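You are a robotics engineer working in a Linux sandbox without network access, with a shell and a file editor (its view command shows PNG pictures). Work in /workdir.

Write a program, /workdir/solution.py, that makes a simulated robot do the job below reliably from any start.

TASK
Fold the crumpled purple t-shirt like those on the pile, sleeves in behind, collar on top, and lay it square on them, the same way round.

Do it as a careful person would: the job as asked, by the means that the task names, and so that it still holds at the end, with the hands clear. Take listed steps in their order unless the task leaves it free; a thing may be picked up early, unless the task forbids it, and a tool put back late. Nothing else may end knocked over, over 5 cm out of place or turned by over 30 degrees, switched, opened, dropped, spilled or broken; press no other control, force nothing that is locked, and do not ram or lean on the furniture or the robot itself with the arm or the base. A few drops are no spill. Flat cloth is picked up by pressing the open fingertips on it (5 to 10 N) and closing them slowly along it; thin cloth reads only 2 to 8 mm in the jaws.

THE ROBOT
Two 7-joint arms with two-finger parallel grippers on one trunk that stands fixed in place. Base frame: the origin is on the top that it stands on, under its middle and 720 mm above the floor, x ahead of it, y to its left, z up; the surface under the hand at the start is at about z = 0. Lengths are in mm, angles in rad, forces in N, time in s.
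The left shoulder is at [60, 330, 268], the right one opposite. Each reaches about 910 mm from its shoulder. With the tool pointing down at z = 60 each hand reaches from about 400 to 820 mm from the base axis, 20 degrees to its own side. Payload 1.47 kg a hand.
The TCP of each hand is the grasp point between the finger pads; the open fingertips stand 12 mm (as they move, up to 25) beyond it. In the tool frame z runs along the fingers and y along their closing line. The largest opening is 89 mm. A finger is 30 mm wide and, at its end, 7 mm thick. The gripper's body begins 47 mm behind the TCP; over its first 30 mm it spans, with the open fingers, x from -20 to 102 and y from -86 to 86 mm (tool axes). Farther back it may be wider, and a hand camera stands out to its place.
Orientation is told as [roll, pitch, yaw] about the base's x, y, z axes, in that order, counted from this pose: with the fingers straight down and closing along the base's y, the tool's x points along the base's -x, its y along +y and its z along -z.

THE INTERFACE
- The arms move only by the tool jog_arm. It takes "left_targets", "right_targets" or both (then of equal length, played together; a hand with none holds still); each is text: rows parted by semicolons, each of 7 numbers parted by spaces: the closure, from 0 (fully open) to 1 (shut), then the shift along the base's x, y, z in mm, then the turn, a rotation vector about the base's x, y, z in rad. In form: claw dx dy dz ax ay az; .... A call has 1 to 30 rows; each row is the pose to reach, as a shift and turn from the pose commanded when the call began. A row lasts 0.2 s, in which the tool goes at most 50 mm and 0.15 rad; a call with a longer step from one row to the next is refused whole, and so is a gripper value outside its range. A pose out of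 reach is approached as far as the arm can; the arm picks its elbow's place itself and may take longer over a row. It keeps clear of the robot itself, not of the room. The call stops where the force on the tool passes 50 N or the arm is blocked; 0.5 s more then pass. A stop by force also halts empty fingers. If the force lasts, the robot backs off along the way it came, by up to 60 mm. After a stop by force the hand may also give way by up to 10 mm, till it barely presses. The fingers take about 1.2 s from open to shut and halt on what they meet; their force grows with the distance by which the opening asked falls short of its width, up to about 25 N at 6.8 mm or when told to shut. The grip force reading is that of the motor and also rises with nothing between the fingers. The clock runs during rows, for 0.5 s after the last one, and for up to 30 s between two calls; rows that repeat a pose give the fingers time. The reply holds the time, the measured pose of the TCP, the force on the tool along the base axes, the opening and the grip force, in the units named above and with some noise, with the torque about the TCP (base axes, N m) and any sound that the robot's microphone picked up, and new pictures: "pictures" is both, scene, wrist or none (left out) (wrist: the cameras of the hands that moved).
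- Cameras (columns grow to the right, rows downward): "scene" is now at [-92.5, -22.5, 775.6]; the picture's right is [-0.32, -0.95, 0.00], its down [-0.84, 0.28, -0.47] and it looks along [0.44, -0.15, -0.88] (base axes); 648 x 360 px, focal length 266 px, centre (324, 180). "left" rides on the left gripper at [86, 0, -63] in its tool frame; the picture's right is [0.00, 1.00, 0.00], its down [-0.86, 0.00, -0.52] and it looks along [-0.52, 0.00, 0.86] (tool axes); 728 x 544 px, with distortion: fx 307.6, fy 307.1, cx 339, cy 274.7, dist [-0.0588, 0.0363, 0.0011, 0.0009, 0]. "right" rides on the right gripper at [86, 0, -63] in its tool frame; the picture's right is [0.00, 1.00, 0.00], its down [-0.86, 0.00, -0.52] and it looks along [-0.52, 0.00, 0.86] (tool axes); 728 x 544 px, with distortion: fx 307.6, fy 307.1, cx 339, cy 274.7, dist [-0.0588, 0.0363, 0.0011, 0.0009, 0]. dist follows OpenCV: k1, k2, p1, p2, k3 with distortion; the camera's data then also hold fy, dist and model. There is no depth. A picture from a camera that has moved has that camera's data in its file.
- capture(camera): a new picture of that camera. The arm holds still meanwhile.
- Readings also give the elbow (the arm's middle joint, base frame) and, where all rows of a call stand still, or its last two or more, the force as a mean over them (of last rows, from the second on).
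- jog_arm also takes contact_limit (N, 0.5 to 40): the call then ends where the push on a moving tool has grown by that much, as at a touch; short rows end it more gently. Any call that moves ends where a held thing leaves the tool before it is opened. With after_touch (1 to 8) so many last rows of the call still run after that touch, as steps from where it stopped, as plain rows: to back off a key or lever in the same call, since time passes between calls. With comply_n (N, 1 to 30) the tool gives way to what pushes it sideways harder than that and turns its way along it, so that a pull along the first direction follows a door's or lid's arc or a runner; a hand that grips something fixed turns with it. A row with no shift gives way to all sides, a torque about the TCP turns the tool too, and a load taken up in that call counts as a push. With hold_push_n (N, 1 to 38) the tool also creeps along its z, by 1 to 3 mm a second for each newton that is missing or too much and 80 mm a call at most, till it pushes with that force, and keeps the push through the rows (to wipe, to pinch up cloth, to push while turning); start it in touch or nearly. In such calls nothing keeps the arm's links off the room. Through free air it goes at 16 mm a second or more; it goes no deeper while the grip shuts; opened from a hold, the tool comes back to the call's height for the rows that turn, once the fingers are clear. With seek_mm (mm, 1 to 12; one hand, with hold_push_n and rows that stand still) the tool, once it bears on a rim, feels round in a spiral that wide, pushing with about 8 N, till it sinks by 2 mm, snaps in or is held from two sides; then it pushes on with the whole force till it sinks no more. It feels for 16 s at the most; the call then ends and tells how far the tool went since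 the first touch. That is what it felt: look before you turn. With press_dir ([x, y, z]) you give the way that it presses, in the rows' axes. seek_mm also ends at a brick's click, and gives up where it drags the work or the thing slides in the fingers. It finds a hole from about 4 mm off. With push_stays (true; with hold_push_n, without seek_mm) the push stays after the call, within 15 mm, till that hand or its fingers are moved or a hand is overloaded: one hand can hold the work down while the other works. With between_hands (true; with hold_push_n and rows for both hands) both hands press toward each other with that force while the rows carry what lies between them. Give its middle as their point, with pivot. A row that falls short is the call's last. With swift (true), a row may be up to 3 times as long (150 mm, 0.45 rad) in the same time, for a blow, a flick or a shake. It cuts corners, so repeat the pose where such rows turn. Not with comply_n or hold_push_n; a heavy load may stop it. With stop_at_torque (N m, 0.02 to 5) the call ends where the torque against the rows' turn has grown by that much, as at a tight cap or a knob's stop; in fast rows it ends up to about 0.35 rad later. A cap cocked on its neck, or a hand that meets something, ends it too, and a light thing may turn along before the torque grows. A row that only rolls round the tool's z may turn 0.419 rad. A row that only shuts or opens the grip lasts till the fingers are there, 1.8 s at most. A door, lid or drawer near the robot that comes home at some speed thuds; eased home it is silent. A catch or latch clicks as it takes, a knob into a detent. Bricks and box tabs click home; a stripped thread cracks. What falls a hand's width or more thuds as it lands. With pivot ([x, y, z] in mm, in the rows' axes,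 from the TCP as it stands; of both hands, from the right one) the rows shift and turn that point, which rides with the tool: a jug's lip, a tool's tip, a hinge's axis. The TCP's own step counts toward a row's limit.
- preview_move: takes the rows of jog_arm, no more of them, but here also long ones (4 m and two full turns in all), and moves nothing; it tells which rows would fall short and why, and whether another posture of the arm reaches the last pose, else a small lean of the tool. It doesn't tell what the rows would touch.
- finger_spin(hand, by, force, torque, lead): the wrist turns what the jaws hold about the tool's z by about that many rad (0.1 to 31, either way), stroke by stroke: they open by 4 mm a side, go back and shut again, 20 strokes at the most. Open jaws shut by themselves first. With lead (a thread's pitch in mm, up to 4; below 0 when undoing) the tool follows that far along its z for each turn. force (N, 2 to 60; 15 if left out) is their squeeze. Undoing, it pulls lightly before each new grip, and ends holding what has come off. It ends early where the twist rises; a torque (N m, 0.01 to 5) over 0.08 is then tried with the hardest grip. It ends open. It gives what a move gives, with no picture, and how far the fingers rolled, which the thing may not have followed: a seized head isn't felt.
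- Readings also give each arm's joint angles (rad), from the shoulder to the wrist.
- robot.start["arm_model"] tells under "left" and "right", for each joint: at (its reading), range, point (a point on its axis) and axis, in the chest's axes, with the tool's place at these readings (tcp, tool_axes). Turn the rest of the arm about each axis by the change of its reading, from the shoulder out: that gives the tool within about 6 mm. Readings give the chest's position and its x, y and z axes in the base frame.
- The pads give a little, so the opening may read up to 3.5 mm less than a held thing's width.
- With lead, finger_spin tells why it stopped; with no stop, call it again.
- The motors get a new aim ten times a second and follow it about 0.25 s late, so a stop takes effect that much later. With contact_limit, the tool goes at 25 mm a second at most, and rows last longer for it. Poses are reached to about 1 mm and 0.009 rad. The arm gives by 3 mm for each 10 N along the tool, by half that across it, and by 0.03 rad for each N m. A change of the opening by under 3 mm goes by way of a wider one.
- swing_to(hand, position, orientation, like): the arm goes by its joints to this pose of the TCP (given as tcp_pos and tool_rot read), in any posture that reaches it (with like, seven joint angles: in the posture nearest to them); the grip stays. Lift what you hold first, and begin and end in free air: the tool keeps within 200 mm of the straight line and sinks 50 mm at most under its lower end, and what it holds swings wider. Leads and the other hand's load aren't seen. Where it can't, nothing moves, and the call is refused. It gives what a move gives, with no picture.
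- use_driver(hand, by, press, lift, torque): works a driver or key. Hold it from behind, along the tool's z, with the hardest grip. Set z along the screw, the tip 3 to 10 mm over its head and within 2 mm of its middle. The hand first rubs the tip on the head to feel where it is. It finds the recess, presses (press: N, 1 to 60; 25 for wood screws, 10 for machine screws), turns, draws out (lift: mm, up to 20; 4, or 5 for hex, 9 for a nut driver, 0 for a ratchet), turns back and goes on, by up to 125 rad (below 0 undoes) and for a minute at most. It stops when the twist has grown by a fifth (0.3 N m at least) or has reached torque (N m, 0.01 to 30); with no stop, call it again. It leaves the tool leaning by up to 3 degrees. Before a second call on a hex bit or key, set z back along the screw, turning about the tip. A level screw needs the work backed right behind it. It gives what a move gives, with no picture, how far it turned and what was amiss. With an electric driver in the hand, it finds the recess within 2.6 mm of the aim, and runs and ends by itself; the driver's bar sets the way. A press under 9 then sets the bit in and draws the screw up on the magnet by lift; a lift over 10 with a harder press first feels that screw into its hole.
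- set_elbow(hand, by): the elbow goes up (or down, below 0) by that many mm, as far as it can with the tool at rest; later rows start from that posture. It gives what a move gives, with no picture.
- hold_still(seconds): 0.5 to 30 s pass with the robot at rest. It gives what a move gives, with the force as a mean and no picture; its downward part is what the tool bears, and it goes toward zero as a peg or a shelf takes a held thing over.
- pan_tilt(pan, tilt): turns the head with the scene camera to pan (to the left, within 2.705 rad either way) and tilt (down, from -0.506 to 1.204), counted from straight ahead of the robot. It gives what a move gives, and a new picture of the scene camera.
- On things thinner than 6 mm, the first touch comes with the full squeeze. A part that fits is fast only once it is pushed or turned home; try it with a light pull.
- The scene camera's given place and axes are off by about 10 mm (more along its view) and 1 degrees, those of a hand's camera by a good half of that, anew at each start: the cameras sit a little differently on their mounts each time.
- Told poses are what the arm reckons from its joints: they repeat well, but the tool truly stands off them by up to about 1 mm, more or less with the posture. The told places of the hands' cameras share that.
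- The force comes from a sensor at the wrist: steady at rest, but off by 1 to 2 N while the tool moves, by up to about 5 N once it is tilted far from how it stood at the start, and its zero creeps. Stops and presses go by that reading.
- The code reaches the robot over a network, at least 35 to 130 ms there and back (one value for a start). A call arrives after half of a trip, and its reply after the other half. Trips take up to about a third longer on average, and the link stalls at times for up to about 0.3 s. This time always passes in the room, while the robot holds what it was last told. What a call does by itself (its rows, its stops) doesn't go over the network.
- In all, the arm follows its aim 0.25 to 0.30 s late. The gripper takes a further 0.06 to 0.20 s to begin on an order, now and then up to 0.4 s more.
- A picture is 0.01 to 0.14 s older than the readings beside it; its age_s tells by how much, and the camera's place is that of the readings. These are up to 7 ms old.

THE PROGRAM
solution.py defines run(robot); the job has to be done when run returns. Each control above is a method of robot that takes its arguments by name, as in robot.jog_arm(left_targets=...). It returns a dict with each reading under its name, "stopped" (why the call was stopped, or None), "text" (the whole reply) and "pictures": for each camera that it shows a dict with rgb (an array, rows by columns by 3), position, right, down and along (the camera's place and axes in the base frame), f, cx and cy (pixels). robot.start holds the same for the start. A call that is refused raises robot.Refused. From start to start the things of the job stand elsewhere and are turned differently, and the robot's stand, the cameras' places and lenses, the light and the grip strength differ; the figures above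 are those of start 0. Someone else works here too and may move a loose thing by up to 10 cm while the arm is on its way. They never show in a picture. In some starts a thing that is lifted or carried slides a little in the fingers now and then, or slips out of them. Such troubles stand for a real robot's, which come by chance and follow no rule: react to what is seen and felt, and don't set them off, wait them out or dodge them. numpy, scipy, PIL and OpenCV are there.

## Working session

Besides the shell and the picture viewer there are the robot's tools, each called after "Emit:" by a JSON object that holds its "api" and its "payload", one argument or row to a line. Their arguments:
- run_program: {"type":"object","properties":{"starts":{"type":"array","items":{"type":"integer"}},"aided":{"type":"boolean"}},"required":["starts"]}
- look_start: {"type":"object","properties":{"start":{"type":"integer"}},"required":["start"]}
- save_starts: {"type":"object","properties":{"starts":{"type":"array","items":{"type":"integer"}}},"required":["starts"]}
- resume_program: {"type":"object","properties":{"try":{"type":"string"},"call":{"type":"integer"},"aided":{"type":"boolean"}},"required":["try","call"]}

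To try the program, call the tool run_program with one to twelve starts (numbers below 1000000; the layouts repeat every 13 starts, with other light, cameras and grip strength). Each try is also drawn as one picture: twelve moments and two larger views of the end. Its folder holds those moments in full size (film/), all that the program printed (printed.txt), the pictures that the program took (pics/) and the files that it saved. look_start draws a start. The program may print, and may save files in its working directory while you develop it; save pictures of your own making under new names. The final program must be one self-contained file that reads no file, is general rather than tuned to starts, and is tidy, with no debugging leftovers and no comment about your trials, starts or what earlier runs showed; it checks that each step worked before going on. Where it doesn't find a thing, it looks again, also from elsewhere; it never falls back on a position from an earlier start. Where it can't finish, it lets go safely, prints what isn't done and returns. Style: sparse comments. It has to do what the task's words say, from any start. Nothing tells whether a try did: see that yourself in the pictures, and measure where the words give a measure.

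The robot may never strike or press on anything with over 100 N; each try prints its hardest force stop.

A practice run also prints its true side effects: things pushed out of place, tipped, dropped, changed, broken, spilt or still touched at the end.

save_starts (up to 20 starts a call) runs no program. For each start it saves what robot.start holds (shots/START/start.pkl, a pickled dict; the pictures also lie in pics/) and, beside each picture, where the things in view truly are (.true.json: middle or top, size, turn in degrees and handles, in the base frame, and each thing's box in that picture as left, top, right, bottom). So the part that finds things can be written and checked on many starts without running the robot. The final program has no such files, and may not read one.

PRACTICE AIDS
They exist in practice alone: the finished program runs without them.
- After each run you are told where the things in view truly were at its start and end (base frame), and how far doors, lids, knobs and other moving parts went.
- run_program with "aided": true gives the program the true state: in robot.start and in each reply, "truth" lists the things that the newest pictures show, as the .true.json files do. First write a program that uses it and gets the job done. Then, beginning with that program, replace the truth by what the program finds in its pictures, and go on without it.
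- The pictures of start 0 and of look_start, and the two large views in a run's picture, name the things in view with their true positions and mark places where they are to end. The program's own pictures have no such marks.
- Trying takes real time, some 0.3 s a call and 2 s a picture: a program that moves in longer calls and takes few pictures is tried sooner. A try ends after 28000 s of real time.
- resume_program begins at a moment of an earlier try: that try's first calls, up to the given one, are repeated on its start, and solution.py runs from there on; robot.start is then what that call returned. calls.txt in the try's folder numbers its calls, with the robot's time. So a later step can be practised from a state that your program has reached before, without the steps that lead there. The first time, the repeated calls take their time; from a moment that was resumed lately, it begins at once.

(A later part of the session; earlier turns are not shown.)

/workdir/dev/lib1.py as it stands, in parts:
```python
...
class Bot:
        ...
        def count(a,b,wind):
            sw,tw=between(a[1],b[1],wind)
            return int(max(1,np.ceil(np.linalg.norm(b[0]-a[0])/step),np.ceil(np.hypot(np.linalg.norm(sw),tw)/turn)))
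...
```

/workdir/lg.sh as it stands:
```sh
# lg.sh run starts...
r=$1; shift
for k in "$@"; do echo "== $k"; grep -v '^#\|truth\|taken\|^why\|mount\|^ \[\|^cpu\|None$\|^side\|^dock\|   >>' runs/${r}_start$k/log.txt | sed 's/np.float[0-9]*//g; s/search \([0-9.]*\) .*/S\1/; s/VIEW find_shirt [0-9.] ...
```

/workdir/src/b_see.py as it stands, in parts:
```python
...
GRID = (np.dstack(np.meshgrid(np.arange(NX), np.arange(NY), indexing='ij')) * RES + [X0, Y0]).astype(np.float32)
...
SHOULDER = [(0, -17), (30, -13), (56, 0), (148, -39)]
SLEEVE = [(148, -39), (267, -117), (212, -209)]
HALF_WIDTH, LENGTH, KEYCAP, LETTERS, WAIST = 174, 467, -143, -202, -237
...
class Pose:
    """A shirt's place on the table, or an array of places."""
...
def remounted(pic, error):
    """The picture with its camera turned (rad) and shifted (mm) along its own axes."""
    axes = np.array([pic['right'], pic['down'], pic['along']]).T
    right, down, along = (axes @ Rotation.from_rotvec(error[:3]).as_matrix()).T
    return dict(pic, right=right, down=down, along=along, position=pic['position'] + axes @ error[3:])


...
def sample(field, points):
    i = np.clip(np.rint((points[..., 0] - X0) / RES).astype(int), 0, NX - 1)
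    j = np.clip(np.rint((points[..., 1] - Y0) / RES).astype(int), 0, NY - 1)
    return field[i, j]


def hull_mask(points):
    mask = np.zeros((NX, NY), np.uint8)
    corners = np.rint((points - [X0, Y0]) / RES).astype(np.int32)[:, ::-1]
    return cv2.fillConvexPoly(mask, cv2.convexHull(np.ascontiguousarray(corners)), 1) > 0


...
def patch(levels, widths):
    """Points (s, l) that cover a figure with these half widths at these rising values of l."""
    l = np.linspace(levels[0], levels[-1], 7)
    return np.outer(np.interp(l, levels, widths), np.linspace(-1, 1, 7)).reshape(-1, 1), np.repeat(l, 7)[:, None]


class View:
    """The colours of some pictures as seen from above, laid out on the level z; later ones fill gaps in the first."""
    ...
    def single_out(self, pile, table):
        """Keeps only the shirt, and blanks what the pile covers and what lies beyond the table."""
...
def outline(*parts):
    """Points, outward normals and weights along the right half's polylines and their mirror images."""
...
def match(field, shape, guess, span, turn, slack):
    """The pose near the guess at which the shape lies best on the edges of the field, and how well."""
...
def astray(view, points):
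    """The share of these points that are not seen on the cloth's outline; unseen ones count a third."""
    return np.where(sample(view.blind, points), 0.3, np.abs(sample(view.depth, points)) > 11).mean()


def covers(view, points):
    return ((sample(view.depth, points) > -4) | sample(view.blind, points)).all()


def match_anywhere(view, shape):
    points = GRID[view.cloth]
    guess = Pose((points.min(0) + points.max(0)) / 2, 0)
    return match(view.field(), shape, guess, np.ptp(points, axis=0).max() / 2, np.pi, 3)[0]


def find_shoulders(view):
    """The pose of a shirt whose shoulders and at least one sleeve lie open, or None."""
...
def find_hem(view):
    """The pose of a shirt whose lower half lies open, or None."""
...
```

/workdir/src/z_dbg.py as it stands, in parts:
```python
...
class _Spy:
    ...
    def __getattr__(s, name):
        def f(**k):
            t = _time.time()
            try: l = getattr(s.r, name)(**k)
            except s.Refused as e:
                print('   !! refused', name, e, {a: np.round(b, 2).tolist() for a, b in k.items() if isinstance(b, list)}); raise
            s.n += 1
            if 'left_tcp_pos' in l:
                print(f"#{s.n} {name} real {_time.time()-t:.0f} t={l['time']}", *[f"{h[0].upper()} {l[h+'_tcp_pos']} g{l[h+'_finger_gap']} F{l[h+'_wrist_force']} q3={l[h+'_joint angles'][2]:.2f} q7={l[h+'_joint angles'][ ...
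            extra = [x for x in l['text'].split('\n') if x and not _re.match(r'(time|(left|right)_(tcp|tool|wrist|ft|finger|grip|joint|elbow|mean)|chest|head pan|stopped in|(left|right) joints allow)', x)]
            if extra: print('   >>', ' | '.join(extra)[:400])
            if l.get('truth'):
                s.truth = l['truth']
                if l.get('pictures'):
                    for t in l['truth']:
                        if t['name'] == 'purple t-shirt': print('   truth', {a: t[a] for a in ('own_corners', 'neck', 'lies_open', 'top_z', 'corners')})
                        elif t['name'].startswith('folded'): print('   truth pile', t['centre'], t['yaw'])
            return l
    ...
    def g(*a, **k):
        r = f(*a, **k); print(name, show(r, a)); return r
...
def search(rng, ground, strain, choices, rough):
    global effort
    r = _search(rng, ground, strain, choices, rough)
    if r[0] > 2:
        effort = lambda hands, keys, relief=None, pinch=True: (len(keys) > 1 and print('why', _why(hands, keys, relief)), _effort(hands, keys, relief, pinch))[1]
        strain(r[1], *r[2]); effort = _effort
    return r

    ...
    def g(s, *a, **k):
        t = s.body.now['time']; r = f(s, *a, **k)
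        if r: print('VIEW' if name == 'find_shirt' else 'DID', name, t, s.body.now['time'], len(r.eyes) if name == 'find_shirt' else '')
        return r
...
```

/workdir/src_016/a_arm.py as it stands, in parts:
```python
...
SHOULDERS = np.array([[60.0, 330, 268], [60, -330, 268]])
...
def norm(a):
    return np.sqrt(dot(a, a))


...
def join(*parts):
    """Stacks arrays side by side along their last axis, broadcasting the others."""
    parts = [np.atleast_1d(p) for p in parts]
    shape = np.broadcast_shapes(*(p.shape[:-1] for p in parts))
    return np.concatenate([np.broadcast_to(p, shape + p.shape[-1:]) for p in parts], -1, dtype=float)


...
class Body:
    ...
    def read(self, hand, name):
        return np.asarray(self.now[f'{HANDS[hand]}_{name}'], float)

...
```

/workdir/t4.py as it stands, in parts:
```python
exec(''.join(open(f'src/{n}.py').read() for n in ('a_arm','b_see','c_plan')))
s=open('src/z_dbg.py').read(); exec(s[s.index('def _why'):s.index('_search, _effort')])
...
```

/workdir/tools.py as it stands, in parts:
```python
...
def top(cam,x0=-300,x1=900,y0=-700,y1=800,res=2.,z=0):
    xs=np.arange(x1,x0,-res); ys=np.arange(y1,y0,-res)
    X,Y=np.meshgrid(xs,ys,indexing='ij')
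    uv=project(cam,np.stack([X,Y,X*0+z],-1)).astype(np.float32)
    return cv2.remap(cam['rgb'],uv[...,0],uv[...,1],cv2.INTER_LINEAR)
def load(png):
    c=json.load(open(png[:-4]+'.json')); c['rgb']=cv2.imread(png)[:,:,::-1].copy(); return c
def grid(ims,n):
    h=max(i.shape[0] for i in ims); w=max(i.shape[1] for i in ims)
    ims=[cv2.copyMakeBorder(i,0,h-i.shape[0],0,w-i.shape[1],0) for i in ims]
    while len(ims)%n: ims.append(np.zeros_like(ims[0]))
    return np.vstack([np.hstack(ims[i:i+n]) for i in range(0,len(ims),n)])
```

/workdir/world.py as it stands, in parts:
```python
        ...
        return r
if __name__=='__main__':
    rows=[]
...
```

Emit:
{"api": "run_program", "payload": {
  "starts": [3,10,16,23,13,19,15,17,18,20,21,24],
  "aided": true
}}

```text
start 3: the program ran to its end; ended at 364 s after 185 calls; force stops 0; side effects: none; picture: runs/019_start3/film.png
truly, at the start (base frame, mm): purple t-shirt middle [162.0, -144.0, 24.0], its own corners (two of the hem, then the upper outer ends) [[209.0, -94.0, 1.0], [191.0, -112.0, 2.0], [108.0, -128.0, 1.0], [287.0, -185.0, 1.0]], the middle of its top edge [155.0, -211.0, 2.0], 21% lying open; folded purple t-shirt middle [427.0, 75.0, 31.0], turned 136.0 degrees; folded purple t-shirt middle [432.0, 75.0, 10.0], turned 134.0 degrees
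truly, at the end (base frame, mm): purple t-shirt middle [454.0, 77.0, 54.0], its own corners (two of the hem, then the upper outer ends) [[403.0, -7.0, 43.0], [358.0, 40.0, 43.0], [456.0, 57.0, 42.0], [405.0, 71.0, 63.0]], the middle of its top edge [356.0, -5.0, 45.0], 28% lying open

start 10: the program ran to its end; ended at 539 s after 237 calls; force stops 0; side effects: none; picture: runs/019_start10/film.png
truly, at the start (base frame, mm): purple t-shirt middle [144.0, -153.0, 24.0], its own corners (two of the hem, then the upper outer ends) [[201.0, -115.0, 1.0], [180.0, -128.0, 2.0], [95.0, -126.0, 1.0], [258.0, -221.0, 1.0]], the middle of its top edge [123.0, -218.0, 2.0], 21% lying open; folded purple t-shirt middle [427.0, 5.0, 31.0], turned 136.0 degrees; folded purple t-shirt middle [432.0, 4.0, 10.0], turned 134.0 degrees
truly, at the end (base frame, mm): purple t-shirt middle [338.0, -184.0, 23.0], its own corners (two of the hem, then the upper outer ends) [[291.0, -144.0, 15.0], [324.0, -315.0, -32.0], [301.0, -40.0, 8.0], [345.0, -345.0, -25.0]], the middle of its top edge [291.0, -156.0, 45.0], 20% lying open

start 16: the program ran to its end; ended at 489 s after 222 calls; force stops 0; side effects: tee pile was pushed out of place; picture: runs/019_start16/film.png
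truly, at the start (base frame, mm): purple t-shirt middle [162.0, -144.0, 24.0], its own corners (two of the hem, then the upper outer ends) [[209.0, -94.0, 1.0], [191.0, -112.0, 2.0], [108.0, -128.0, 1.0], [287.0, -185.0, 1.0]], the middle of its top edge [155.0, -211.0, 2.0], 21% lying open; folded purple t-shirt middle [427.0, 75.0, 31.0], turned 136.0 degrees; folded purple t-shirt middle [432.0, 75.0, 10.0], turned 134.0 degrees
truly, at the end (base frame, mm): purple t-shirt middle [387.0, 15.0, 20.0], its own corners (two of the hem, then the upper outer ends) [[258.0, 41.0, 31.0], [405.0, -154.0, -84.0], [219.0, -102.0, 1.0], [514.0, 246.0, 2.0]], the middle of its top edge [298.0, 135.0, 2.0], 44% lying open

start 23: the program ran to its end; ended at 564 s after 246 calls; force stops 0; side effects: none; picture: runs/019_start23/film.png
truly, at the start (base frame, mm): purple t-shirt middle [144.0, -153.0, 24.0], its own corners (two of the hem, then the upper outer ends) [[201.0, -115.0, 1.0], [180.0, -128.0, 2.0], [95.0, -126.0, 1.0], [258.0, -221.0, 1.0]], the middle of its top edge [123.0, -218.0, 2.0], 21% lying open; folded purple t-shirt middle [427.0, 5.0, 31.0], turned 136.0 degrees; folded purple t-shirt middle [432.0, 4.0, 10.0], turned 134.0 degrees
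truly, at the end (base frame, mm): purple t-shirt middle [263.0, -52.0, 16.0], its own corners (two of the hem, then the upper outer ends) [[222.0, 182.0, 17.0], [275.0, 40.0, 2.0], [277.0, -256.0, 1.0], [266.0, 121.0, 17.0]], the middle of its top edge [241.0, -135.0, 22.0], 33% lying open

start 13: the program ran to its end; ended at 500 s after 208 calls; force stops 0; side effects: none; picture: runs/019_start13/film.png
truly, at the start (base frame, mm): purple t-shirt middle [333.0, -56.0, 24.0], its own corners (two of the hem, then the upper outer ends) [[333.0, 13.0, 1.0], [332.0, -13.0, 2.0], [282.0, -81.0, 1.0], [453.0, 0.0, 1.0]], the middle of its top edge [374.0, -110.0, 2.0], 20% lying open; folded purple t-shirt middle [349.0, 256.0, 31.0], turned -179.0 degrees; folded purple t-shirt middle [352.0, 258.0, 10.0], turned 179.0 degrees
truly, at the end (base frame, mm): purple t-shirt middle [372.0, -164.0, 10.0], its own corners (two of the hem, then the upper outer ends) [[290.0, -306.0, 2.0], [356.0, 20.0, 1.0], [254.0, 21.0, 1.0], [374.0, -330.0, 1.0]], the middle of its top edge [235.0, -226.0, 2.0], 51% lying open; folded purple t-shirt middle [349.0, 256.0, 31.0], turned -179.0 degrees; folded purple t-shirt middle [352.0, 258.0, 10.0], turned 179.0 degrees

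start 19: the program ran to its end; ended at 331 s after 143 calls; force stops 0; side effects: none; picture: runs/019_start19/film.png
truly, at the start (base frame, mm): purple t-shirt middle [323.0, -51.0, 24.0], its own corners (two of the hem, then the upper outer ends) [[315.0, 18.0, 1.0], [317.0, -8.0, 2.0], [276.0, -82.0, 1.0], [435.0, 20.0, 1.0]], the middle of its top edge [371.0, -99.0, 2.0], 21% lying open; folded purple t-shirt middle [349.0, 255.0, 31.0], turned -179.0 degrees; folded purple t-shirt middle [353.0, 258.0, 10.0], turned 179.0 degrees
truly, at the end (base frame, mm): purple t-shirt middle [342.0, 263.0, 54.0], its own corners (two of the hem, then the upper outer ends) [[346.0, 146.0, 43.0], [288.0, 168.0, 43.0], [371.0, 252.0, 63.0], [327.0, 245.0, 47.0]], the middle of its top edge [346.0, 146.0, 53.0], 27% lying open; folded purple t-shirt middle [349.0, 255.0, 31.0], turned -179.0 degrees; folded purple t-shirt middle [353.0, 258.0, 10.0], turned 179.0 degrees

start 15: the program ran to its end; ended at 522 s after 222 calls; force stops 0; side effects: none; picture: runs/019_start15/film.png
truly, at the start (base frame, mm): purple t-shirt middle [458.0, 153.0, 24.0], its own corners (two of the hem, then the upper outer ends) [[424.0, 213.0, 1.0], [436.0, 191.0, 2.0], [426.0, 107.0, 1.0], [534.0, 262.0, 1.0]], the middle of its top edge [520.0, 127.0, 2.0], 21% lying open; folded purple t-shirt middle [278.0, 427.0, 31.0], turned -134.0 degrees; folded purple t-shirt middle [279.0, 432.0, 10.0], turned -136.0 degrees
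truly, at the end (base frame, mm): purple t-shirt middle [264.0, 442.0, 53.0], its own corners (two of the hem, then the upper outer ends) [[365.0, 402.0, 43.0], [314.0, 347.0, 43.0], [272.0, 445.0, 42.0], [279.0, 404.0, 58.0]], the middle of its top edge [348.0, 354.0, 48.0], 29% lying open; folded purple t-shirt middle [274.0, 422.0, 31.0], turned -132.0 degrees; folded purple t-shirt middle [282.0, 420.0, 10.0], turned -134.0 degrees

start 17: the program ran to its end; ended at 304 s after 135 calls; force stops 0; side effects: none; picture: runs/019_start17/film.png
truly, at the start (base frame, mm): purple t-shirt middle [455.0, -39.0, 24.0], its own corners (two of the hem, then the upper outer ends) [[462.0, 30.0, 1.0], [459.0, 4.0, 2.0], [402.0, -58.0, 1.0], [580.0, 5.0, 1.0]], the middle of its top edge [490.0, -96.0, 2.0], 20% lying open; folded purple t-shirt middle [549.0, 256.0, 31.0], turned -179.0 degrees; folded purple t-shirt middle [552.0, 259.0, 10.0], turned 179.0 degrees
truly, at the end (base frame, mm): purple t-shirt middle [541.0, 263.0, 54.0], its own corners (two of the hem, then the upper outer ends) [[620.0, 158.0, 43.0], [511.0, 170.0, 50.0], [565.0, 216.0, 53.0], [518.0, 268.0, 42.0]], the middle of its top edge [564.0, 145.0, 47.0], 28% lying open; folded purple t-shirt middle [549.0, 256.0, 31.0], turned -179.0 degrees; folded purple t-shirt middle [552.0, 259.0, 10.0], turned 179.0 degrees

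start 18: the program ran to its end; ended at 532 s after 220 calls; force stops 0; side effects: none; picture: runs/019_start18/film.png
truly, at the start (base frame, mm): purple t-shirt middle [198.0, -144.0, 24.0], its own corners (two of the hem, then the upper outer ends) [[266.0, -131.0, 1.0], [240.0, -135.0, 2.0], [164.0, -99.0, 1.0], [276.0, -250.0, 1.0]], the middle of its top edge [153.0, -194.0, 2.0], 21% lying open; folded purple t-shirt middle [505.0, -249.0, 31.0], turned 91.0 degrees; folded purple t-shirt middle [508.0, -253.0, 10.0], turned 89.0 degrees
truly, at the end (base frame, mm): purple t-shirt middle [286.0, 207.0, 15.0], its own corners (two of the hem, then the upper outer ends) [[397.0, 184.0, 2.0], [295.0, 404.0, 2.0], [305.0, 193.0, 1.0], [211.0, -31.0, 7.0]], the middle of its top edge [249.0, 135.0, 8.0], 37% lying open; folded purple t-shirt middle [505.0, -249.0, 31.0], turned 91.0 degrees; folded purple t-shirt middle [508.0, -253.0, 10.0], turned 89.0 degrees

start 20: the program ran to its end; ended at 393 s after 185 calls; force stops 0; side effects: none; picture: runs/019_start20/film.png
truly, at the start (base frame, mm): purple t-shirt middle [484.0, 322.0, 24.0], its own corners (two of the hem, then the upper outer ends) [[421.0, 351.0, 1.0], [444.0, 339.0, 2.0], [485.0, 265.0, 1.0], [483.0, 454.0, 1.0]], the middle of its top edge [550.0, 337.0, 2.0], 21% lying open; folded purple t-shirt middle [278.0, 569.0, 31.0], turned -134.0 degrees; folded purple t-shirt middle [279.0, 573.0, 10.0], turned -136.0 degrees
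truly, at the end (base frame, mm): purple t-shirt middle [272.0, 567.0, 54.0], its own corners (two of the hem, then the upper outer ends) [[321.0, 525.0, 47.0], [296.0, 454.0, 43.0], [264.0, 575.0, 43.0], [313.0, 502.0, 46.0]], the middle of its top edge [345.0, 464.0, 43.0], 29% lying open; folded purple t-shirt middle [270.0, 560.0, 31.0], turned -135.0 degrees; folded purple t-shirt middle [272.0, 553.0, 10.0], turned -137.0 degrees

start 21: the program ran to its end; ended at 513 s after 222 calls; force stops 0; side effects: none; picture: runs/019_start21/film.png
truly, at the start (base frame, mm): purple t-shirt middle [308.0, -290.0, 24.0], its own corners (two of the hem, then the upper outer ends) [[345.0, -232.0, 1.0], [330.0, -253.0, 2.0], [252.0, -284.0, 1.0], [439.0, -306.0, 1.0]], the middle of its top edge [314.0, -357.0, 2.0], 20% lying open; folded purple t-shirt middle [569.0, -66.0, 31.0], turned 136.0 degrees; folded purple t-shirt middle [573.0, -67.0, 10.0], turned 134.0 degrees
truly, at the end (base frame, mm): purple t-shirt middle [481.0, -50.0, 26.0], its own corners (two of the hem, then the upper outer ends) [[309.0, -223.0, 2.0], [323.0, -148.0, 10.0], [568.0, 88.0, 41.0], [351.0, 50.0, 2.0]], the middle of its top edge [604.0, 65.0, 36.0], 58% lying open

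start 24: the program ran to its end; ended at 378 s after 170 calls; force stops 0; side effects: none; picture: runs/019_start24/film.png
truly, at the start (base frame, mm): purple t-shirt middle [425.0, 311.0, 24.0], its own corners (two of the hem, then the upper outer ends) [[370.0, 353.0, 1.0], [390.0, 337.0, 2.0], [414.0, 256.0, 1.0], [452.0, 441.0, 1.0]], the middle of its top edge [492.0, 312.0, 2.0], 21% lying open; folded purple t-shirt middle [278.0, 569.0, 31.0], turned -134.0 degrees; folded purple t-shirt middle [279.0, 573.0, 10.0], turned -136.0 degrees
truly, at the end (base frame, mm): purple t-shirt middle [261.0, 557.0, 53.0], its own corners (two of the hem, then the upper outer ends) [[341.0, 476.0, 43.0], [319.0, 439.0, 46.0], [293.0, 573.0, 57.0], [273.0, 537.0, 42.0]], the middle of its top edge [342.0, 474.0, 58.0], 29% lying open; folded purple t-shirt middle [267.0, 552.0, 31.0], turned -133.0 degrees; folded purple t-shirt middle [270.0, 546.0, 10.0], turned -135.0 degrees
```

```bash
cd /workdir; sed -i 's/cut -c1-330/cut -c1-400/' lg.sh; sh lg.sh 019 3 10 16 23 13 19 15 17 18 20 21 24
```

```text
== 3
|V 55.3 1|MAKE_ROOM
V 96.7 1|S1.24|S0.77|TRAIL
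V 135.5 1|face 0.16 [  0.   190.93] False|S3.10|SPREAD
V 178.4 2|face 0.83 [-165.33  179.01] True|S5.65|hem [631. -40.] -15|S2.58|FLATTEN
V 229.0 2|face 0.78 [-164.73  175.8 ] True|S3.69|FOLD_HALF
V 269.2 1|half -249.12 1.79 2.23 -178.68 191.85 -218.45 211.68|FOLD_SIDES|inspect [-113.35 -132.38] [ 96.35 123.41] [[0.18, 0.06, 0.47], [0.31, 0.05, 0.06], [0.56, 0.05, 0.07], [0.4, 0.1, 0.13]] [(0.24)]|STEREO base [85.0]|STEREO pat [75.0]|

== 10
|V 57.8 1|MAKE_ROOM
V 104.6 1|S2.25|S1.07|TRAIL
V 147.5 2|S4.17|SPREAD
V 195.8 2|face 0.45 [  0.   169.18] True|S4.12|a pinch came up empty
V 232.6 1|face 0.46 [  0.   175.21] True|S0.42|S0.51|TRAIL
V 271.8 1|S3.48|SPREAD
V 316.4 1|face 0.16 [  0.   171.81] True|S4.11|SPREAD
V 363.8 2|S0.58|S0.50|TRAIL
V 410.3 1|S4.16|SPREAD
V 451.7 1|S0.52|S0.64|TRAIL
V 483.6 1|face 0.01 [0. 0.] True|S0.78|S0.65|a pinch came up empty|Not done: the shirt is not folded|

== 16
|V 56.6 1|MAKE_ROOM
V 101.7 1|S1.20|S0.69|TRAIL
V 145.0 1|S2.78|SPREAD
V 184.0 1|S2.10|a pinch came up empty
V 215.4 1|S0.49|S0.50|TRAIL
V 248.5 1|S2.49|a pinch came up empty
V 282.0 2|S2.48|SPREAD
V 329.4 2|hem [655.   2.] -18|S4.45|FLATTEN
V 370.5 1|S0.33|S0.45|TRAIL
V 406.1 1|S2.85|a pinch came up empty
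V 435.4 1|S2.86|SPREAD|Not done: the shirt is not folded|Not done: the pile was not found|

== 23
|V 57.8 1|MAKE_ROOM
V 101.9 1|S2.46|S1.08|TRAIL
V 140.3 1|face 0.00 [0. 0.] True|S5.01|SPREAD
V 184.2 1|S4.99|SPREAD
V 224.9 1|face 0.26 [  0.   160.17] True|S0.72|S0.46|TRAIL
V 269.2 1|half -245.12 -36.10 57.82 -241.75 214.59 -241.75 248.49|face 0.01 [0. 0.] True|face 0.24 [-216.43  208.43] False|S5.00|SPREAD
V 307.3 1|face 0.46 [-177.58    0.  ] True|shoulders [352. 168.] 115|S4.33|S4.90|a move was stopped: stopped in row 7 (right hand): the held thing left the tool; the commanded pose is now the measured one|S0.59
V 362.3 1|face 0.01 [0. 0.] True|S0.97|S0.60|TRAIL
V 403.1 1|face 0.00 [0. 0.] True|S5.01|SPREAD
V 441.0 1|S5.03|SPREAD
V 481.9 1|S0.48|S0.60|TRAIL|Not done: the shirt is not folded|

== 13
|V 53.3 1|S0.63|S0.19|TRAIL
V 92.0 1|S3.53|SPREAD
V 141.2 2|S2.99|SPREAD
V 185.8 1|shoulders [346. -16.] 47|S9.97|S1.70|S0.37|TRAIL
V 219.7 1|S4.66|SPREAD
V 259.8 1|S4.18|SPREAD
V 303.3 1|S0.62|S0.46|TRAIL
V 339.1 1|S3.21|SPREAD
V 374.1 1|face 0.00 [0. 0.] False|S2.75|SPREAD
V 416.8 1|shoulders [375.  20.] 44|S4.53|FLATTEN
V 460.8 2|half -386.42 -12.42 0.00 -136.39 211.60 -214.39 211.60|face 0.53 [-161.88  161.48] True|S1.52|FOLD_HALF|Not done: the shirt is not folded|

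== 19
|V 53.8 1|S0.69|S0.18|TRAIL
V 96.8 1|face 0.01 [0. 0.] False|S3.56|SPREAD
V 143.6 1|hem [  16. -227.] -170|S2.36|FLATTEN
V 204.8 3|half -448.77 -9.32 0.57 -175.39 181.12 -216.20 256.75|face 0.88 [-172.92  177.29] True|S0.72|FOLD_HALF
V 243.2 1|half -238.37 8.62 1.71 -179.70 180.73 -229.08 215.01|FOLD_SIDES|inspect [ -96.49 -130.1 ] [109.78 121.99] [[0.12, 0.2, 0.18], [0.4, 0.24, 0.08], [0.46, 0.39, 0.25], [0.16, 0.13, 0.08]] [(0.34)]|STEREO base [85.0]|STEREO pat [75.0]|

== 15
|V 55.2 1|S0.12|S0.62|TRAIL
V 91.9 1|S0.44|SPREAD
V 139.3 1|half -265.97 44.12 1.38 -235.25 307.64 -236.65 308.17|face 0.45 [-75.5  186.32] False|shoulders [578. 168.] -1|S0.10|FLATTEN
V 191.3 3|half -472.08 9.01 1.80 -135.93 201.53 -221.90 212.64|face 0.60 [-163.71  174.48] True|S0.76|FOLD_HALF
V 233.5 1|half -248.78 13.57 1.72 -182.15 180.64 -239.18 217.06|face 0.15 [-168.39   23.87] False|shoulders [ 390. -200.] -83|S0.88|FLATTEN
V 277.4 1|half -329.70 24.61 87.33 -94.90 136.50 -209.66 209.08|face 0.10 [-151.23   98.59] False|shoulders [ 267. -132.] -147|S0.99|FLATTEN
V 319.3 1|half -316.26 37.02 20.79 -138.39 175.83 -205.56 196.61|face 0.0 [0. 0.] False|face 0.11 [-132.82  107.78] False|S0.61|SPREAD
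V 360.8 2|half -477.83 -88.23 1.06 -167.95 178.85 -231.96 224.63|face 0.88 [-176.94  176.08] True|S2.64|FOLD_HALF
V 399.6 1|half -241.32 8.79 2.47 -176.90 183.18 -229.56 224.35|FOLD_SIDES|inspect [-121.21 -141.37] [ 98.98 114.98] [[0.17, 0.04, 0.41], [0.63, 0.37, 0.07], [0.93, 0.51, 0.26], [0.29, 0.1, 0.09]] [(0.53)]|STEREO base [88.0]|STEREO pat [77.0]|

== 17
|V 52.7 1|S0.23|S0.18|TRAIL
V 90.0 1|face 0.00 [0. 0.] False|S0.91|SPREAD
V 133.2 1|face 0.00 [0. 0.] False|hem [  96. -147.] -177|S0.47|FLATTEN
V 181.2 1|half -481.18 -1.78 1.78 -176.56 169.73 -208.88 230.36|face 0.71 [-151.45  183.55] True|S0.46|FOLD_HALF
V 219.8 1|half -242.53 11.26 1.18 -171.45 187.80 -219.75 229.68|FOLD_SIDES|inspect [ -99.95 -130.93] [110.93 124.56] [[0.23, 0.11, 0.44], [0.25, 0.04, 0.0], [0.5, 0.18, 0.29], [0.21, 0.04, -0.0]] [(0.45)]|STEREO base [78.0]|STEREO pat [74.0]|

== 18
|V 51.3 1|S0.22|S0.52|TRAIL
V 95.8 1|S0.75|SPREAD
V 135.7 2|half -306.25 44.09 8.46 -210.69 338.77 -211.88 344.95|face 0.46 [-128.59  174.2 ] False|shoulders [299. 110.] -144|S0.56|FLATTEN
V 190.6 2|half -471.34 -6.45 7.12 -157.66 157.88 -191.73 230.86|face 0.53 [-163.31  178.9 ] True|S0.79|FOLD_HALF
V 228.9 1|half -241.04 12.10 1.89 -183.31 186.75 -208.47 230.87|a move fell short|S0.16
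V 291.3 1|half -220.73 -31.90 27.21 -97.76 216.25 -128.55 217.45|face 0.26 [-14.75 175.96] False|face 0.03 [0. 0.] True|S0.08|S0.31|TRAIL
V 326.9 1|face 0.18 [-83.8  104.17] False|S0.09|S0.28|TRAIL
V 364.7 1|half -256.55 -74.11 83.71 -57.05 225.98 -114.57 229.15|face 0.0 [-60.  94.] False|face 0.06 [0. 0.] False|S0.25|S0.17|TRAIL
V 409.5 1|half -296.12 -94.51 8.23 -228.19 247.81 -228.19 251.61|face 0.36 [-136.86  133.3 ] False|S0.85|SPREAD
V 454.7 1|S0.34|SPREAD
V 499.2 2|S0.32|S1.04|TRAIL|Not done: the shirt is not folded|

== 20
|V 50.0 1|S0.06|TRAIL
V 87.2 1|S0.32|SPREAD
V 130.0 1|half -261.48 30.49 1.58 -242.57 290.94 -243.07 290.94|face 0.43 [-75.52 187.56] False|shoulders [554. 244.] -1|S0.24|FLATTEN
V 173.8 2|half -473.33 -6.36 2.68 -140.01 194.51 -225.49 205.19|face 0.56 [-158.16  172.27] True|S3.64|FOLD_HALF
V 209.1 1|half -253.35 8.95 2.84 -184.15 175.08 -245.35 205.00|face 0.16 [-169.58   56.77] False|S12.42|S6.30|S0.11|S0.31|a pinch came up empty
V 238.3 2|half -255.89 -2.77 3.13 -183.70 171.35 -247.10 204.37|FOLD_SIDES|inspect [-115.25 -126.71] [106.18 125.8 ] [[0.28, 0.45, 0.36], [0.39, 0.23, 0.16], [0.32, 0.03, 0.25], [0.01, 0.45, 0.35]] [(0.42)]|STEREO base [95.0]|STEREO pat [81.0]|

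== 21
|V 47.9 1|S0.47|S0.19|TRAIL
V 85.7 1|S2.35|SPREAD
V 128.2 1|half -260.61 4.42 36.86 -172.87 194.28 -191.60 256.95|face 0.53 [-181.19  177.91] True|S3.03|FOLD_HALF
V 176.4 1|half -247.99 3.86 2.76 -165.95 183.35 -195.82 221.29|FOLD_SIDES|inspect [-114.72 -144.51] [104.93 118.64] [[0.01, 0.14, 0.49], [0.36, 0.33, 0.08], [1.06, 0.33, 0.06], [0.04, 0.43, 0.06]] [(0.59)]|the shirt does not lie neatly on the pile|S0.64|S0.31|TRAIL
V 254.1 1|S0.11|S0.13|TRAIL
V 290.6 1|S2.59|SPREAD
V 336.6 2|S1.97|SPREAD
V 374.0 1|S0.27|S0.64|a pinch came up empty
V 408.2 2|S0.26|S0.44|TRAIL
V 444.9 2|S1.86|SPREAD
V 483.1 1|S2.02|a pinch came up empty|Not done: the shirt is not folded|

== 24
|V 45.5 1|S0.09|TRAIL
V 82.7 1|half -202.86 -40.07 4.23 -263.70 191.02 -263.70 251.71|face 0.02 [0. 0.] False|S0.44|SPREAD
V 129.7 1|hem [227. 376.] 142|S0.53|FLATTEN
V 186.1 2|half -459.22 -6.38 2.07 -182.29 161.47 -219.41 220.99|face 0.86 [-169.77  174.91] True|S2.73|FOLD_HALF
V 223.2 1|half -233.73 17.36 0.80 -179.87 192.41 -222.64 221.03|FOLD_SIDES|inspect [-106.74 -128.92] [111.91 123.04] [[0.17, 0.19, 0.35], [0.03, 0.3, 0.18], [0.41, 0.22, 0.16], [0.25, 0.04, 0.09]] [(0.51)]|STEREO base [95.0]|STEREO pat [79.0]|
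```

```bash
cd /workdir; python rounds.py v/a.png 019 10,16,23 1; python rounds.py v/b.png 019 13,18,21 1
```

```text
30
30
```

View /workdir/v/a.png

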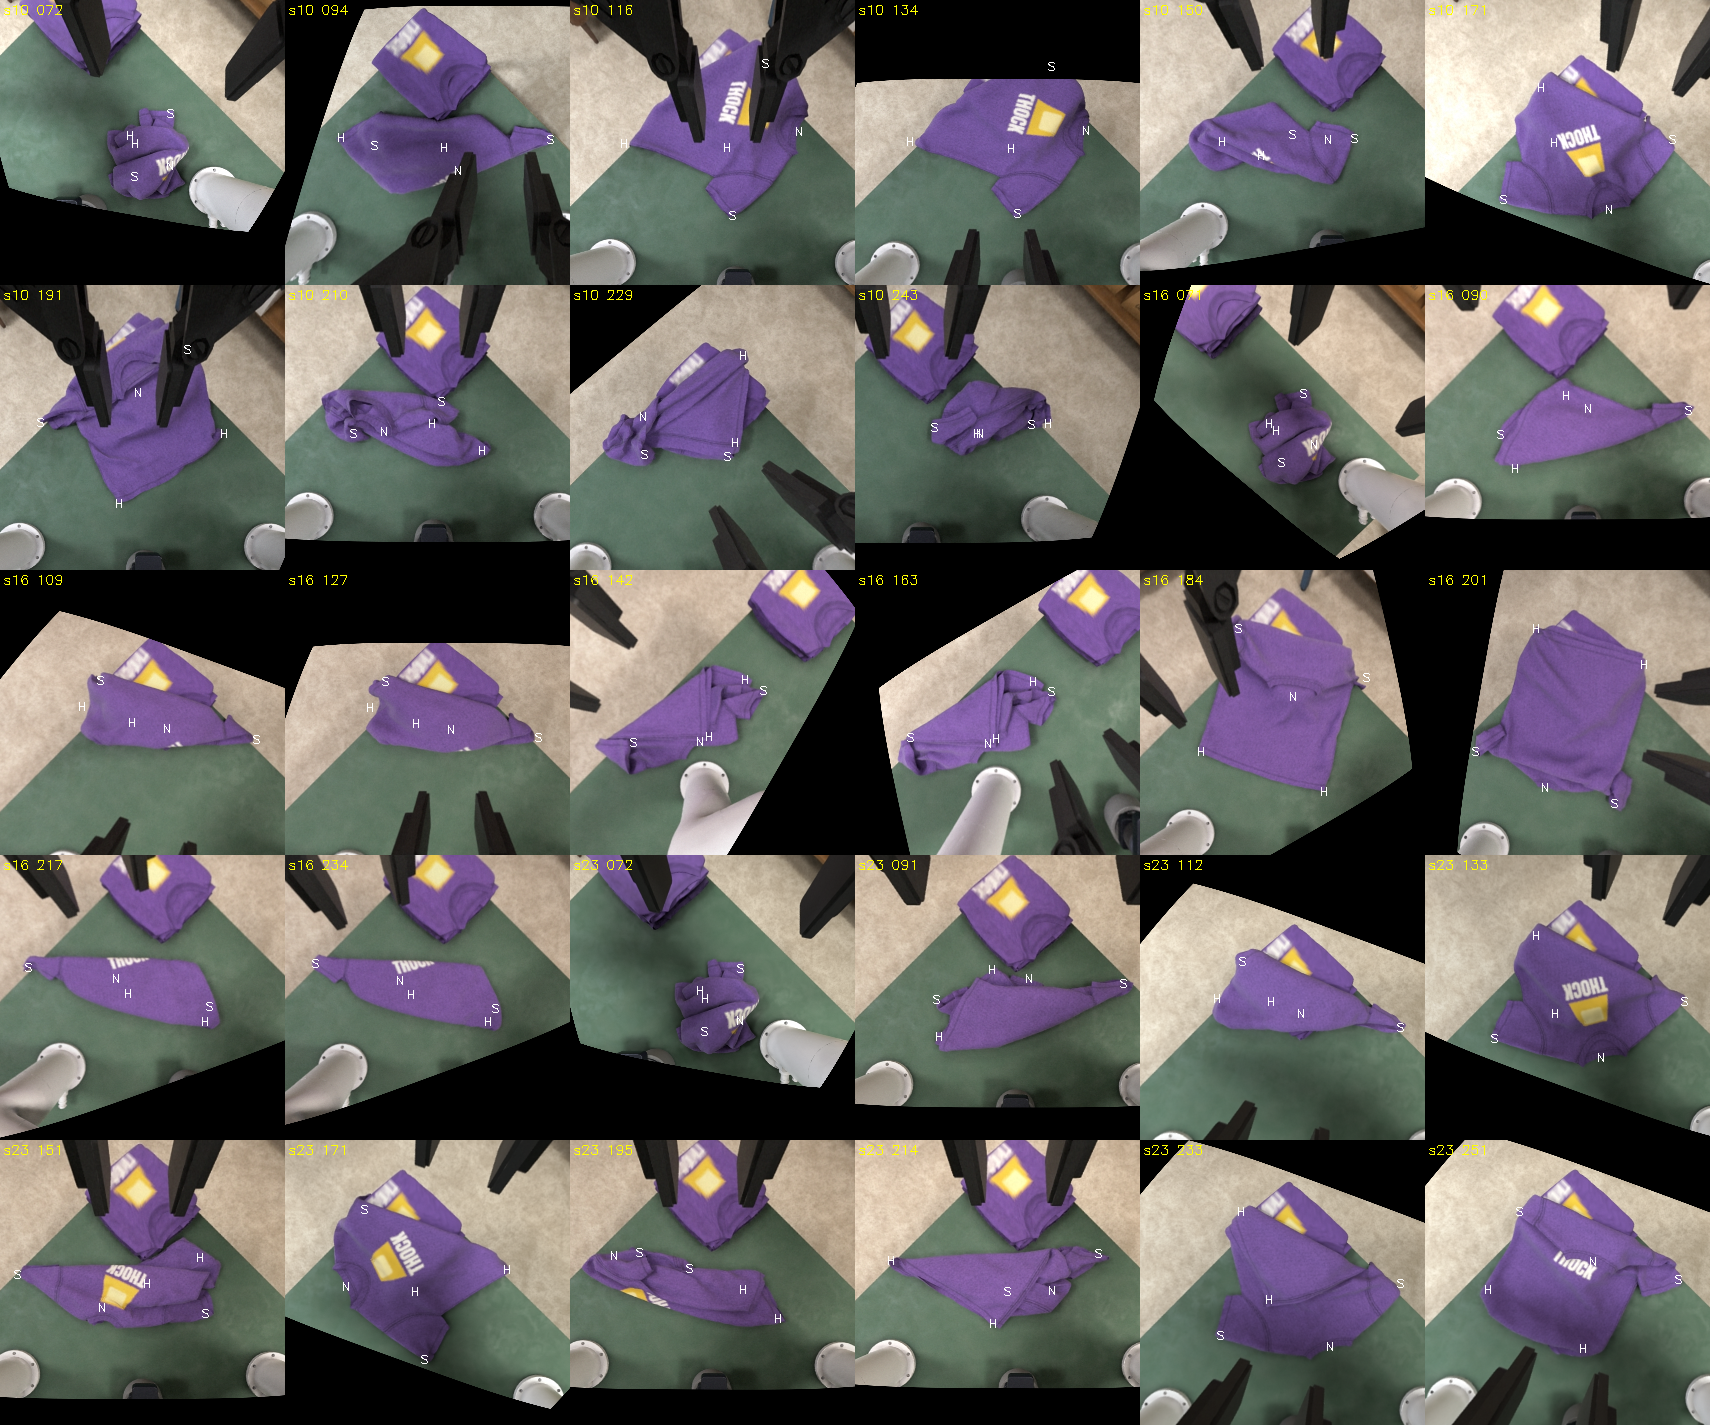

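View /workdir/v/b.png

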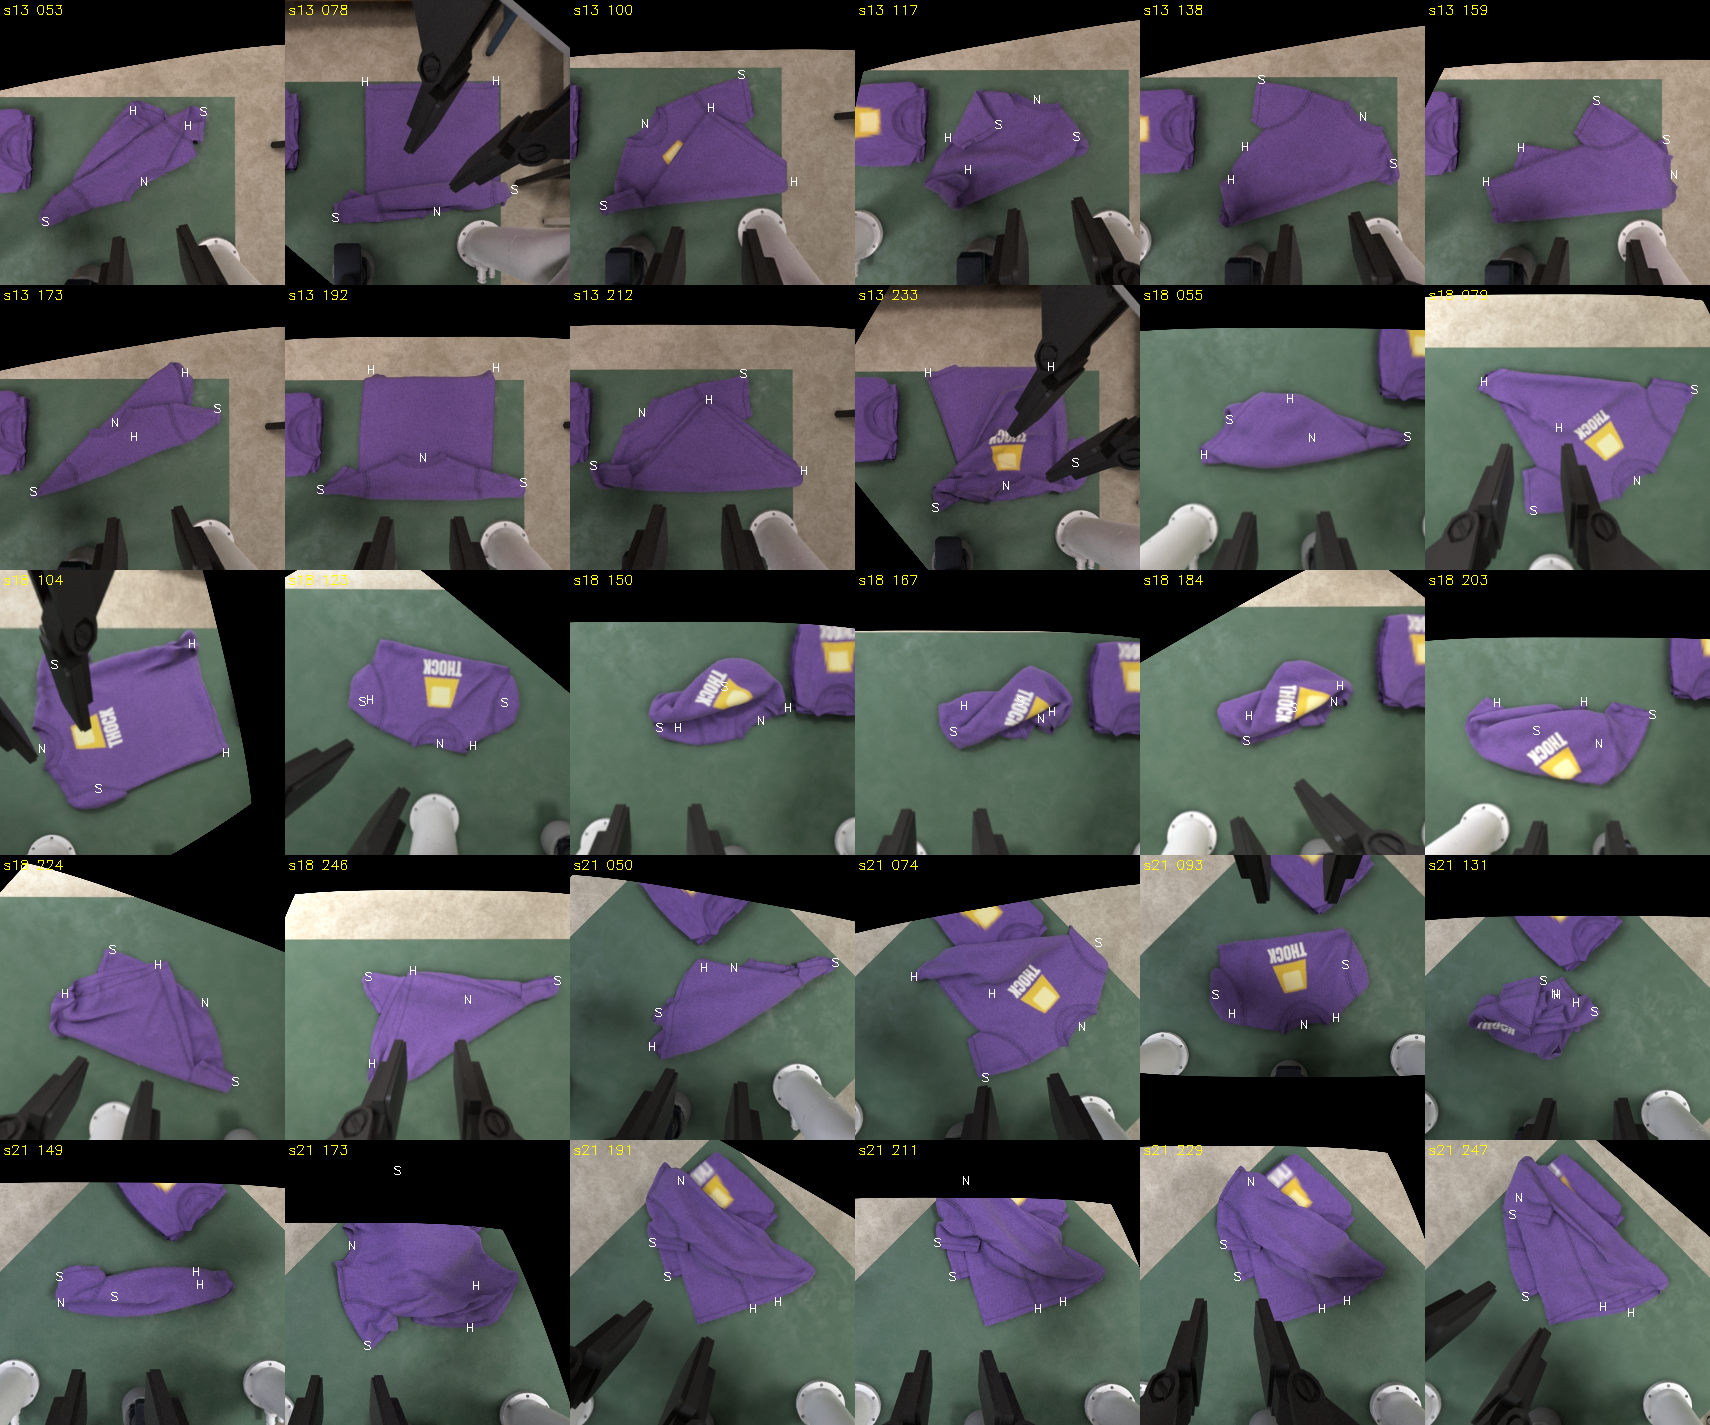

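```bash
cd /workdir; cat > mkset.py <<'E'
import sys,re,glob,zlib
from tools import *
exec(''.join(open(f'src/{n}.py').read() for n in ('a_arm','b_see')))
out=[]
for run in sys.argv[2:]:
  for d in sorted(glob.glob(f'runs/{run}_start*')):
    k=int(d.split('start')[1]); T=open(d+'/log.txt').read(); m=re.search(r'mount_errors \[\[(.*?)\]\n \[(.*?)\]\]',T)
    err=np.array([[float(x) for x in g.split()] for g in m.groups()])/[57,57,57,1,1,1]
    pics=sorted(glob.glob(d+'/pics/*.png')); nums=[int(p.split('/')[-1][:3]) for p in pics if 'scene' not in p]; caps=[x for x in nums if nums.count(x)==1]
    table=hull_mask(np.load(f'v/table{0 if k%13==6 else k%13}.npy')); things=np.any([norm(GRID - at) < r for at, r in zip((*SHOULDERS[:, :2], 0), (64, 64, 52))], 0)
    got=[]; did=''
    for l in T.split('\n'):
        if '>> taken' in l: n=caps.pop(0); got.append([p for p in pics if int(p.split('/')[-1][:3])==n][-1])
        m=re.match(r'   truth pile (\[.*\]) (.*)',l)
        if m and eval(m.group(1))[2]>20: pile=(*eval(m.group(1))[:2],float(m.group(2)))
        if l.startswith('   truth {'): t=eval(l[9:])
        if l.startswith('DID'): did=l.split()[1]
        if l.startswith('VIEW'):
            w=l.split(); fs=got[-(int(w[4]) if len(w)>4 else 1):]
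            out.append(dict(name=f'{run[1:]}s{k} {n}',files=fs,err=err,pile=pile,k=k,truth=t,after=did)); did=''
pickle.dump(out,open(sys.argv[1],'wb')); print(len(out))
E
python mkset.py set.pkl 016 019
cat > trec.py <<'E'
import sys,pickle
from tools import *
exec(''.join(open(f'src/{n}.py').read() for n in ('a_arm','b_see')))
_p=print
def print(*a): pass
things=np.any([norm(GRID - at) < r for at, r in zip((*SHOULDERS[:, :2], 0), (76, 76, 64))], 0)
def make(e):
    pics=[remounted(load(f),e['err'][int('right' in f)]) for f in e['files']]; k=e['k']%13
    pile=Pose(e['pile'][:2],np.radians(e['pile'][2]+90)); table=hull_mask(np.load(f'v/table{0 if k==6 else k}.npy'))
    return View(pics,6).single_out(pile,table&~things),pics,pile,table
def draw(e,v,pics,marks,text,R=340,res=2.15):
    c=GRID[v.cloth]; c=(c.min(0)+c.max(0))/2
    ims=[top(p,c[0]-R,c[0]+R,c[1]-R,c[1]+R,res,6)[:,:,::-1].copy() for p in pics]; im=ims[0]
    for j in ims[1:]: im=np.where(im.max(2,keepdims=True)<45,j,im)
    xs=np.arange(c[0]+R,c[0]-R,-res); ys=np.arange(c[1]+R,c[1]-R,-res); G=np.dstack(np.meshgrid(xs,ys,indexing='ij'))
    im=np.clip(im*1.25,0,255).astype(np.uint8); im[sample(v.blind,G)]//=2; im[np.abs(sample(v.depth,G)-1)<1.5]=(255,255,255)
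    px=lambda p:(int((c[1]+R-p[1])/res),int((c[0]+R-p[0])/res))
    for P,col in marks:
        for p in P.reshape(-1,2): cv2.circle(im,px(p),2,col,-1)
    for p,t in zip([*e['truth']['own_corners'],e['truth']['neck']],'HHSSN'): cv2.putText(im,t,np.add(px(p),(-4,4)),0,0.4,(0,255,255),1)
    for i,t in enumerate([e['name']]+text): cv2.putText(im,t,(3,14+14*i),0,0.45,(0,255,255),1)
    return im
if __name__=='__main__':
    S=pickle.load(open('set.pkl','rb')); ims=[]
    for e in S:
        if not eval(sys.argv[2]): continue
        v,pics,pile,table=make(e)
        a=match_anywhere(v, outline((SHOULDER, 2), (SLEEVE[:2], 1), (SLEEVE[1:], 0.5)))
        sh,sl=(a(*outline((line, 1))[:, :2].T) for line in (SHOULDER, SLEEVE))
        shape=outline(([(HALF_WIDTH, 200), (HALF_WIDTH, 0), (0, 0)], 1)); b=match_anywhere(v,shape); hp=b(*shape[:,:2].T)
        t=[f"S {astray(v,sh):.2f} {[round(float(astray(v,x)),2) for x in np.split(sl,2)]} {int(covers(v,a(*patch((-150,-75),(120,120)))))}{int(covers(v,a([-56,56],-5)))} {'OK' if find_shoulders(v) else ''}",f"H {astray(v,hp):.2f} {int(covers(v,b(*patch((20,270),(150,150)))))} {'OK' if find_hem(v) else ''}"]
        ims.append(draw(e,v,pics,[(np.vstack([sh,sl]),(0,0,255)),(hp,(255,200,0))],t))
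    cv2.imwrite(sys.argv[1],grid(ims,6)); _p(len(ims))
E
python trec.py v/a.png "e['name'][:2]=='19' and e['k'] in (10,16,23,13,3) and e['after'] in ('spread','flatten')"
```

```text
171
21
```

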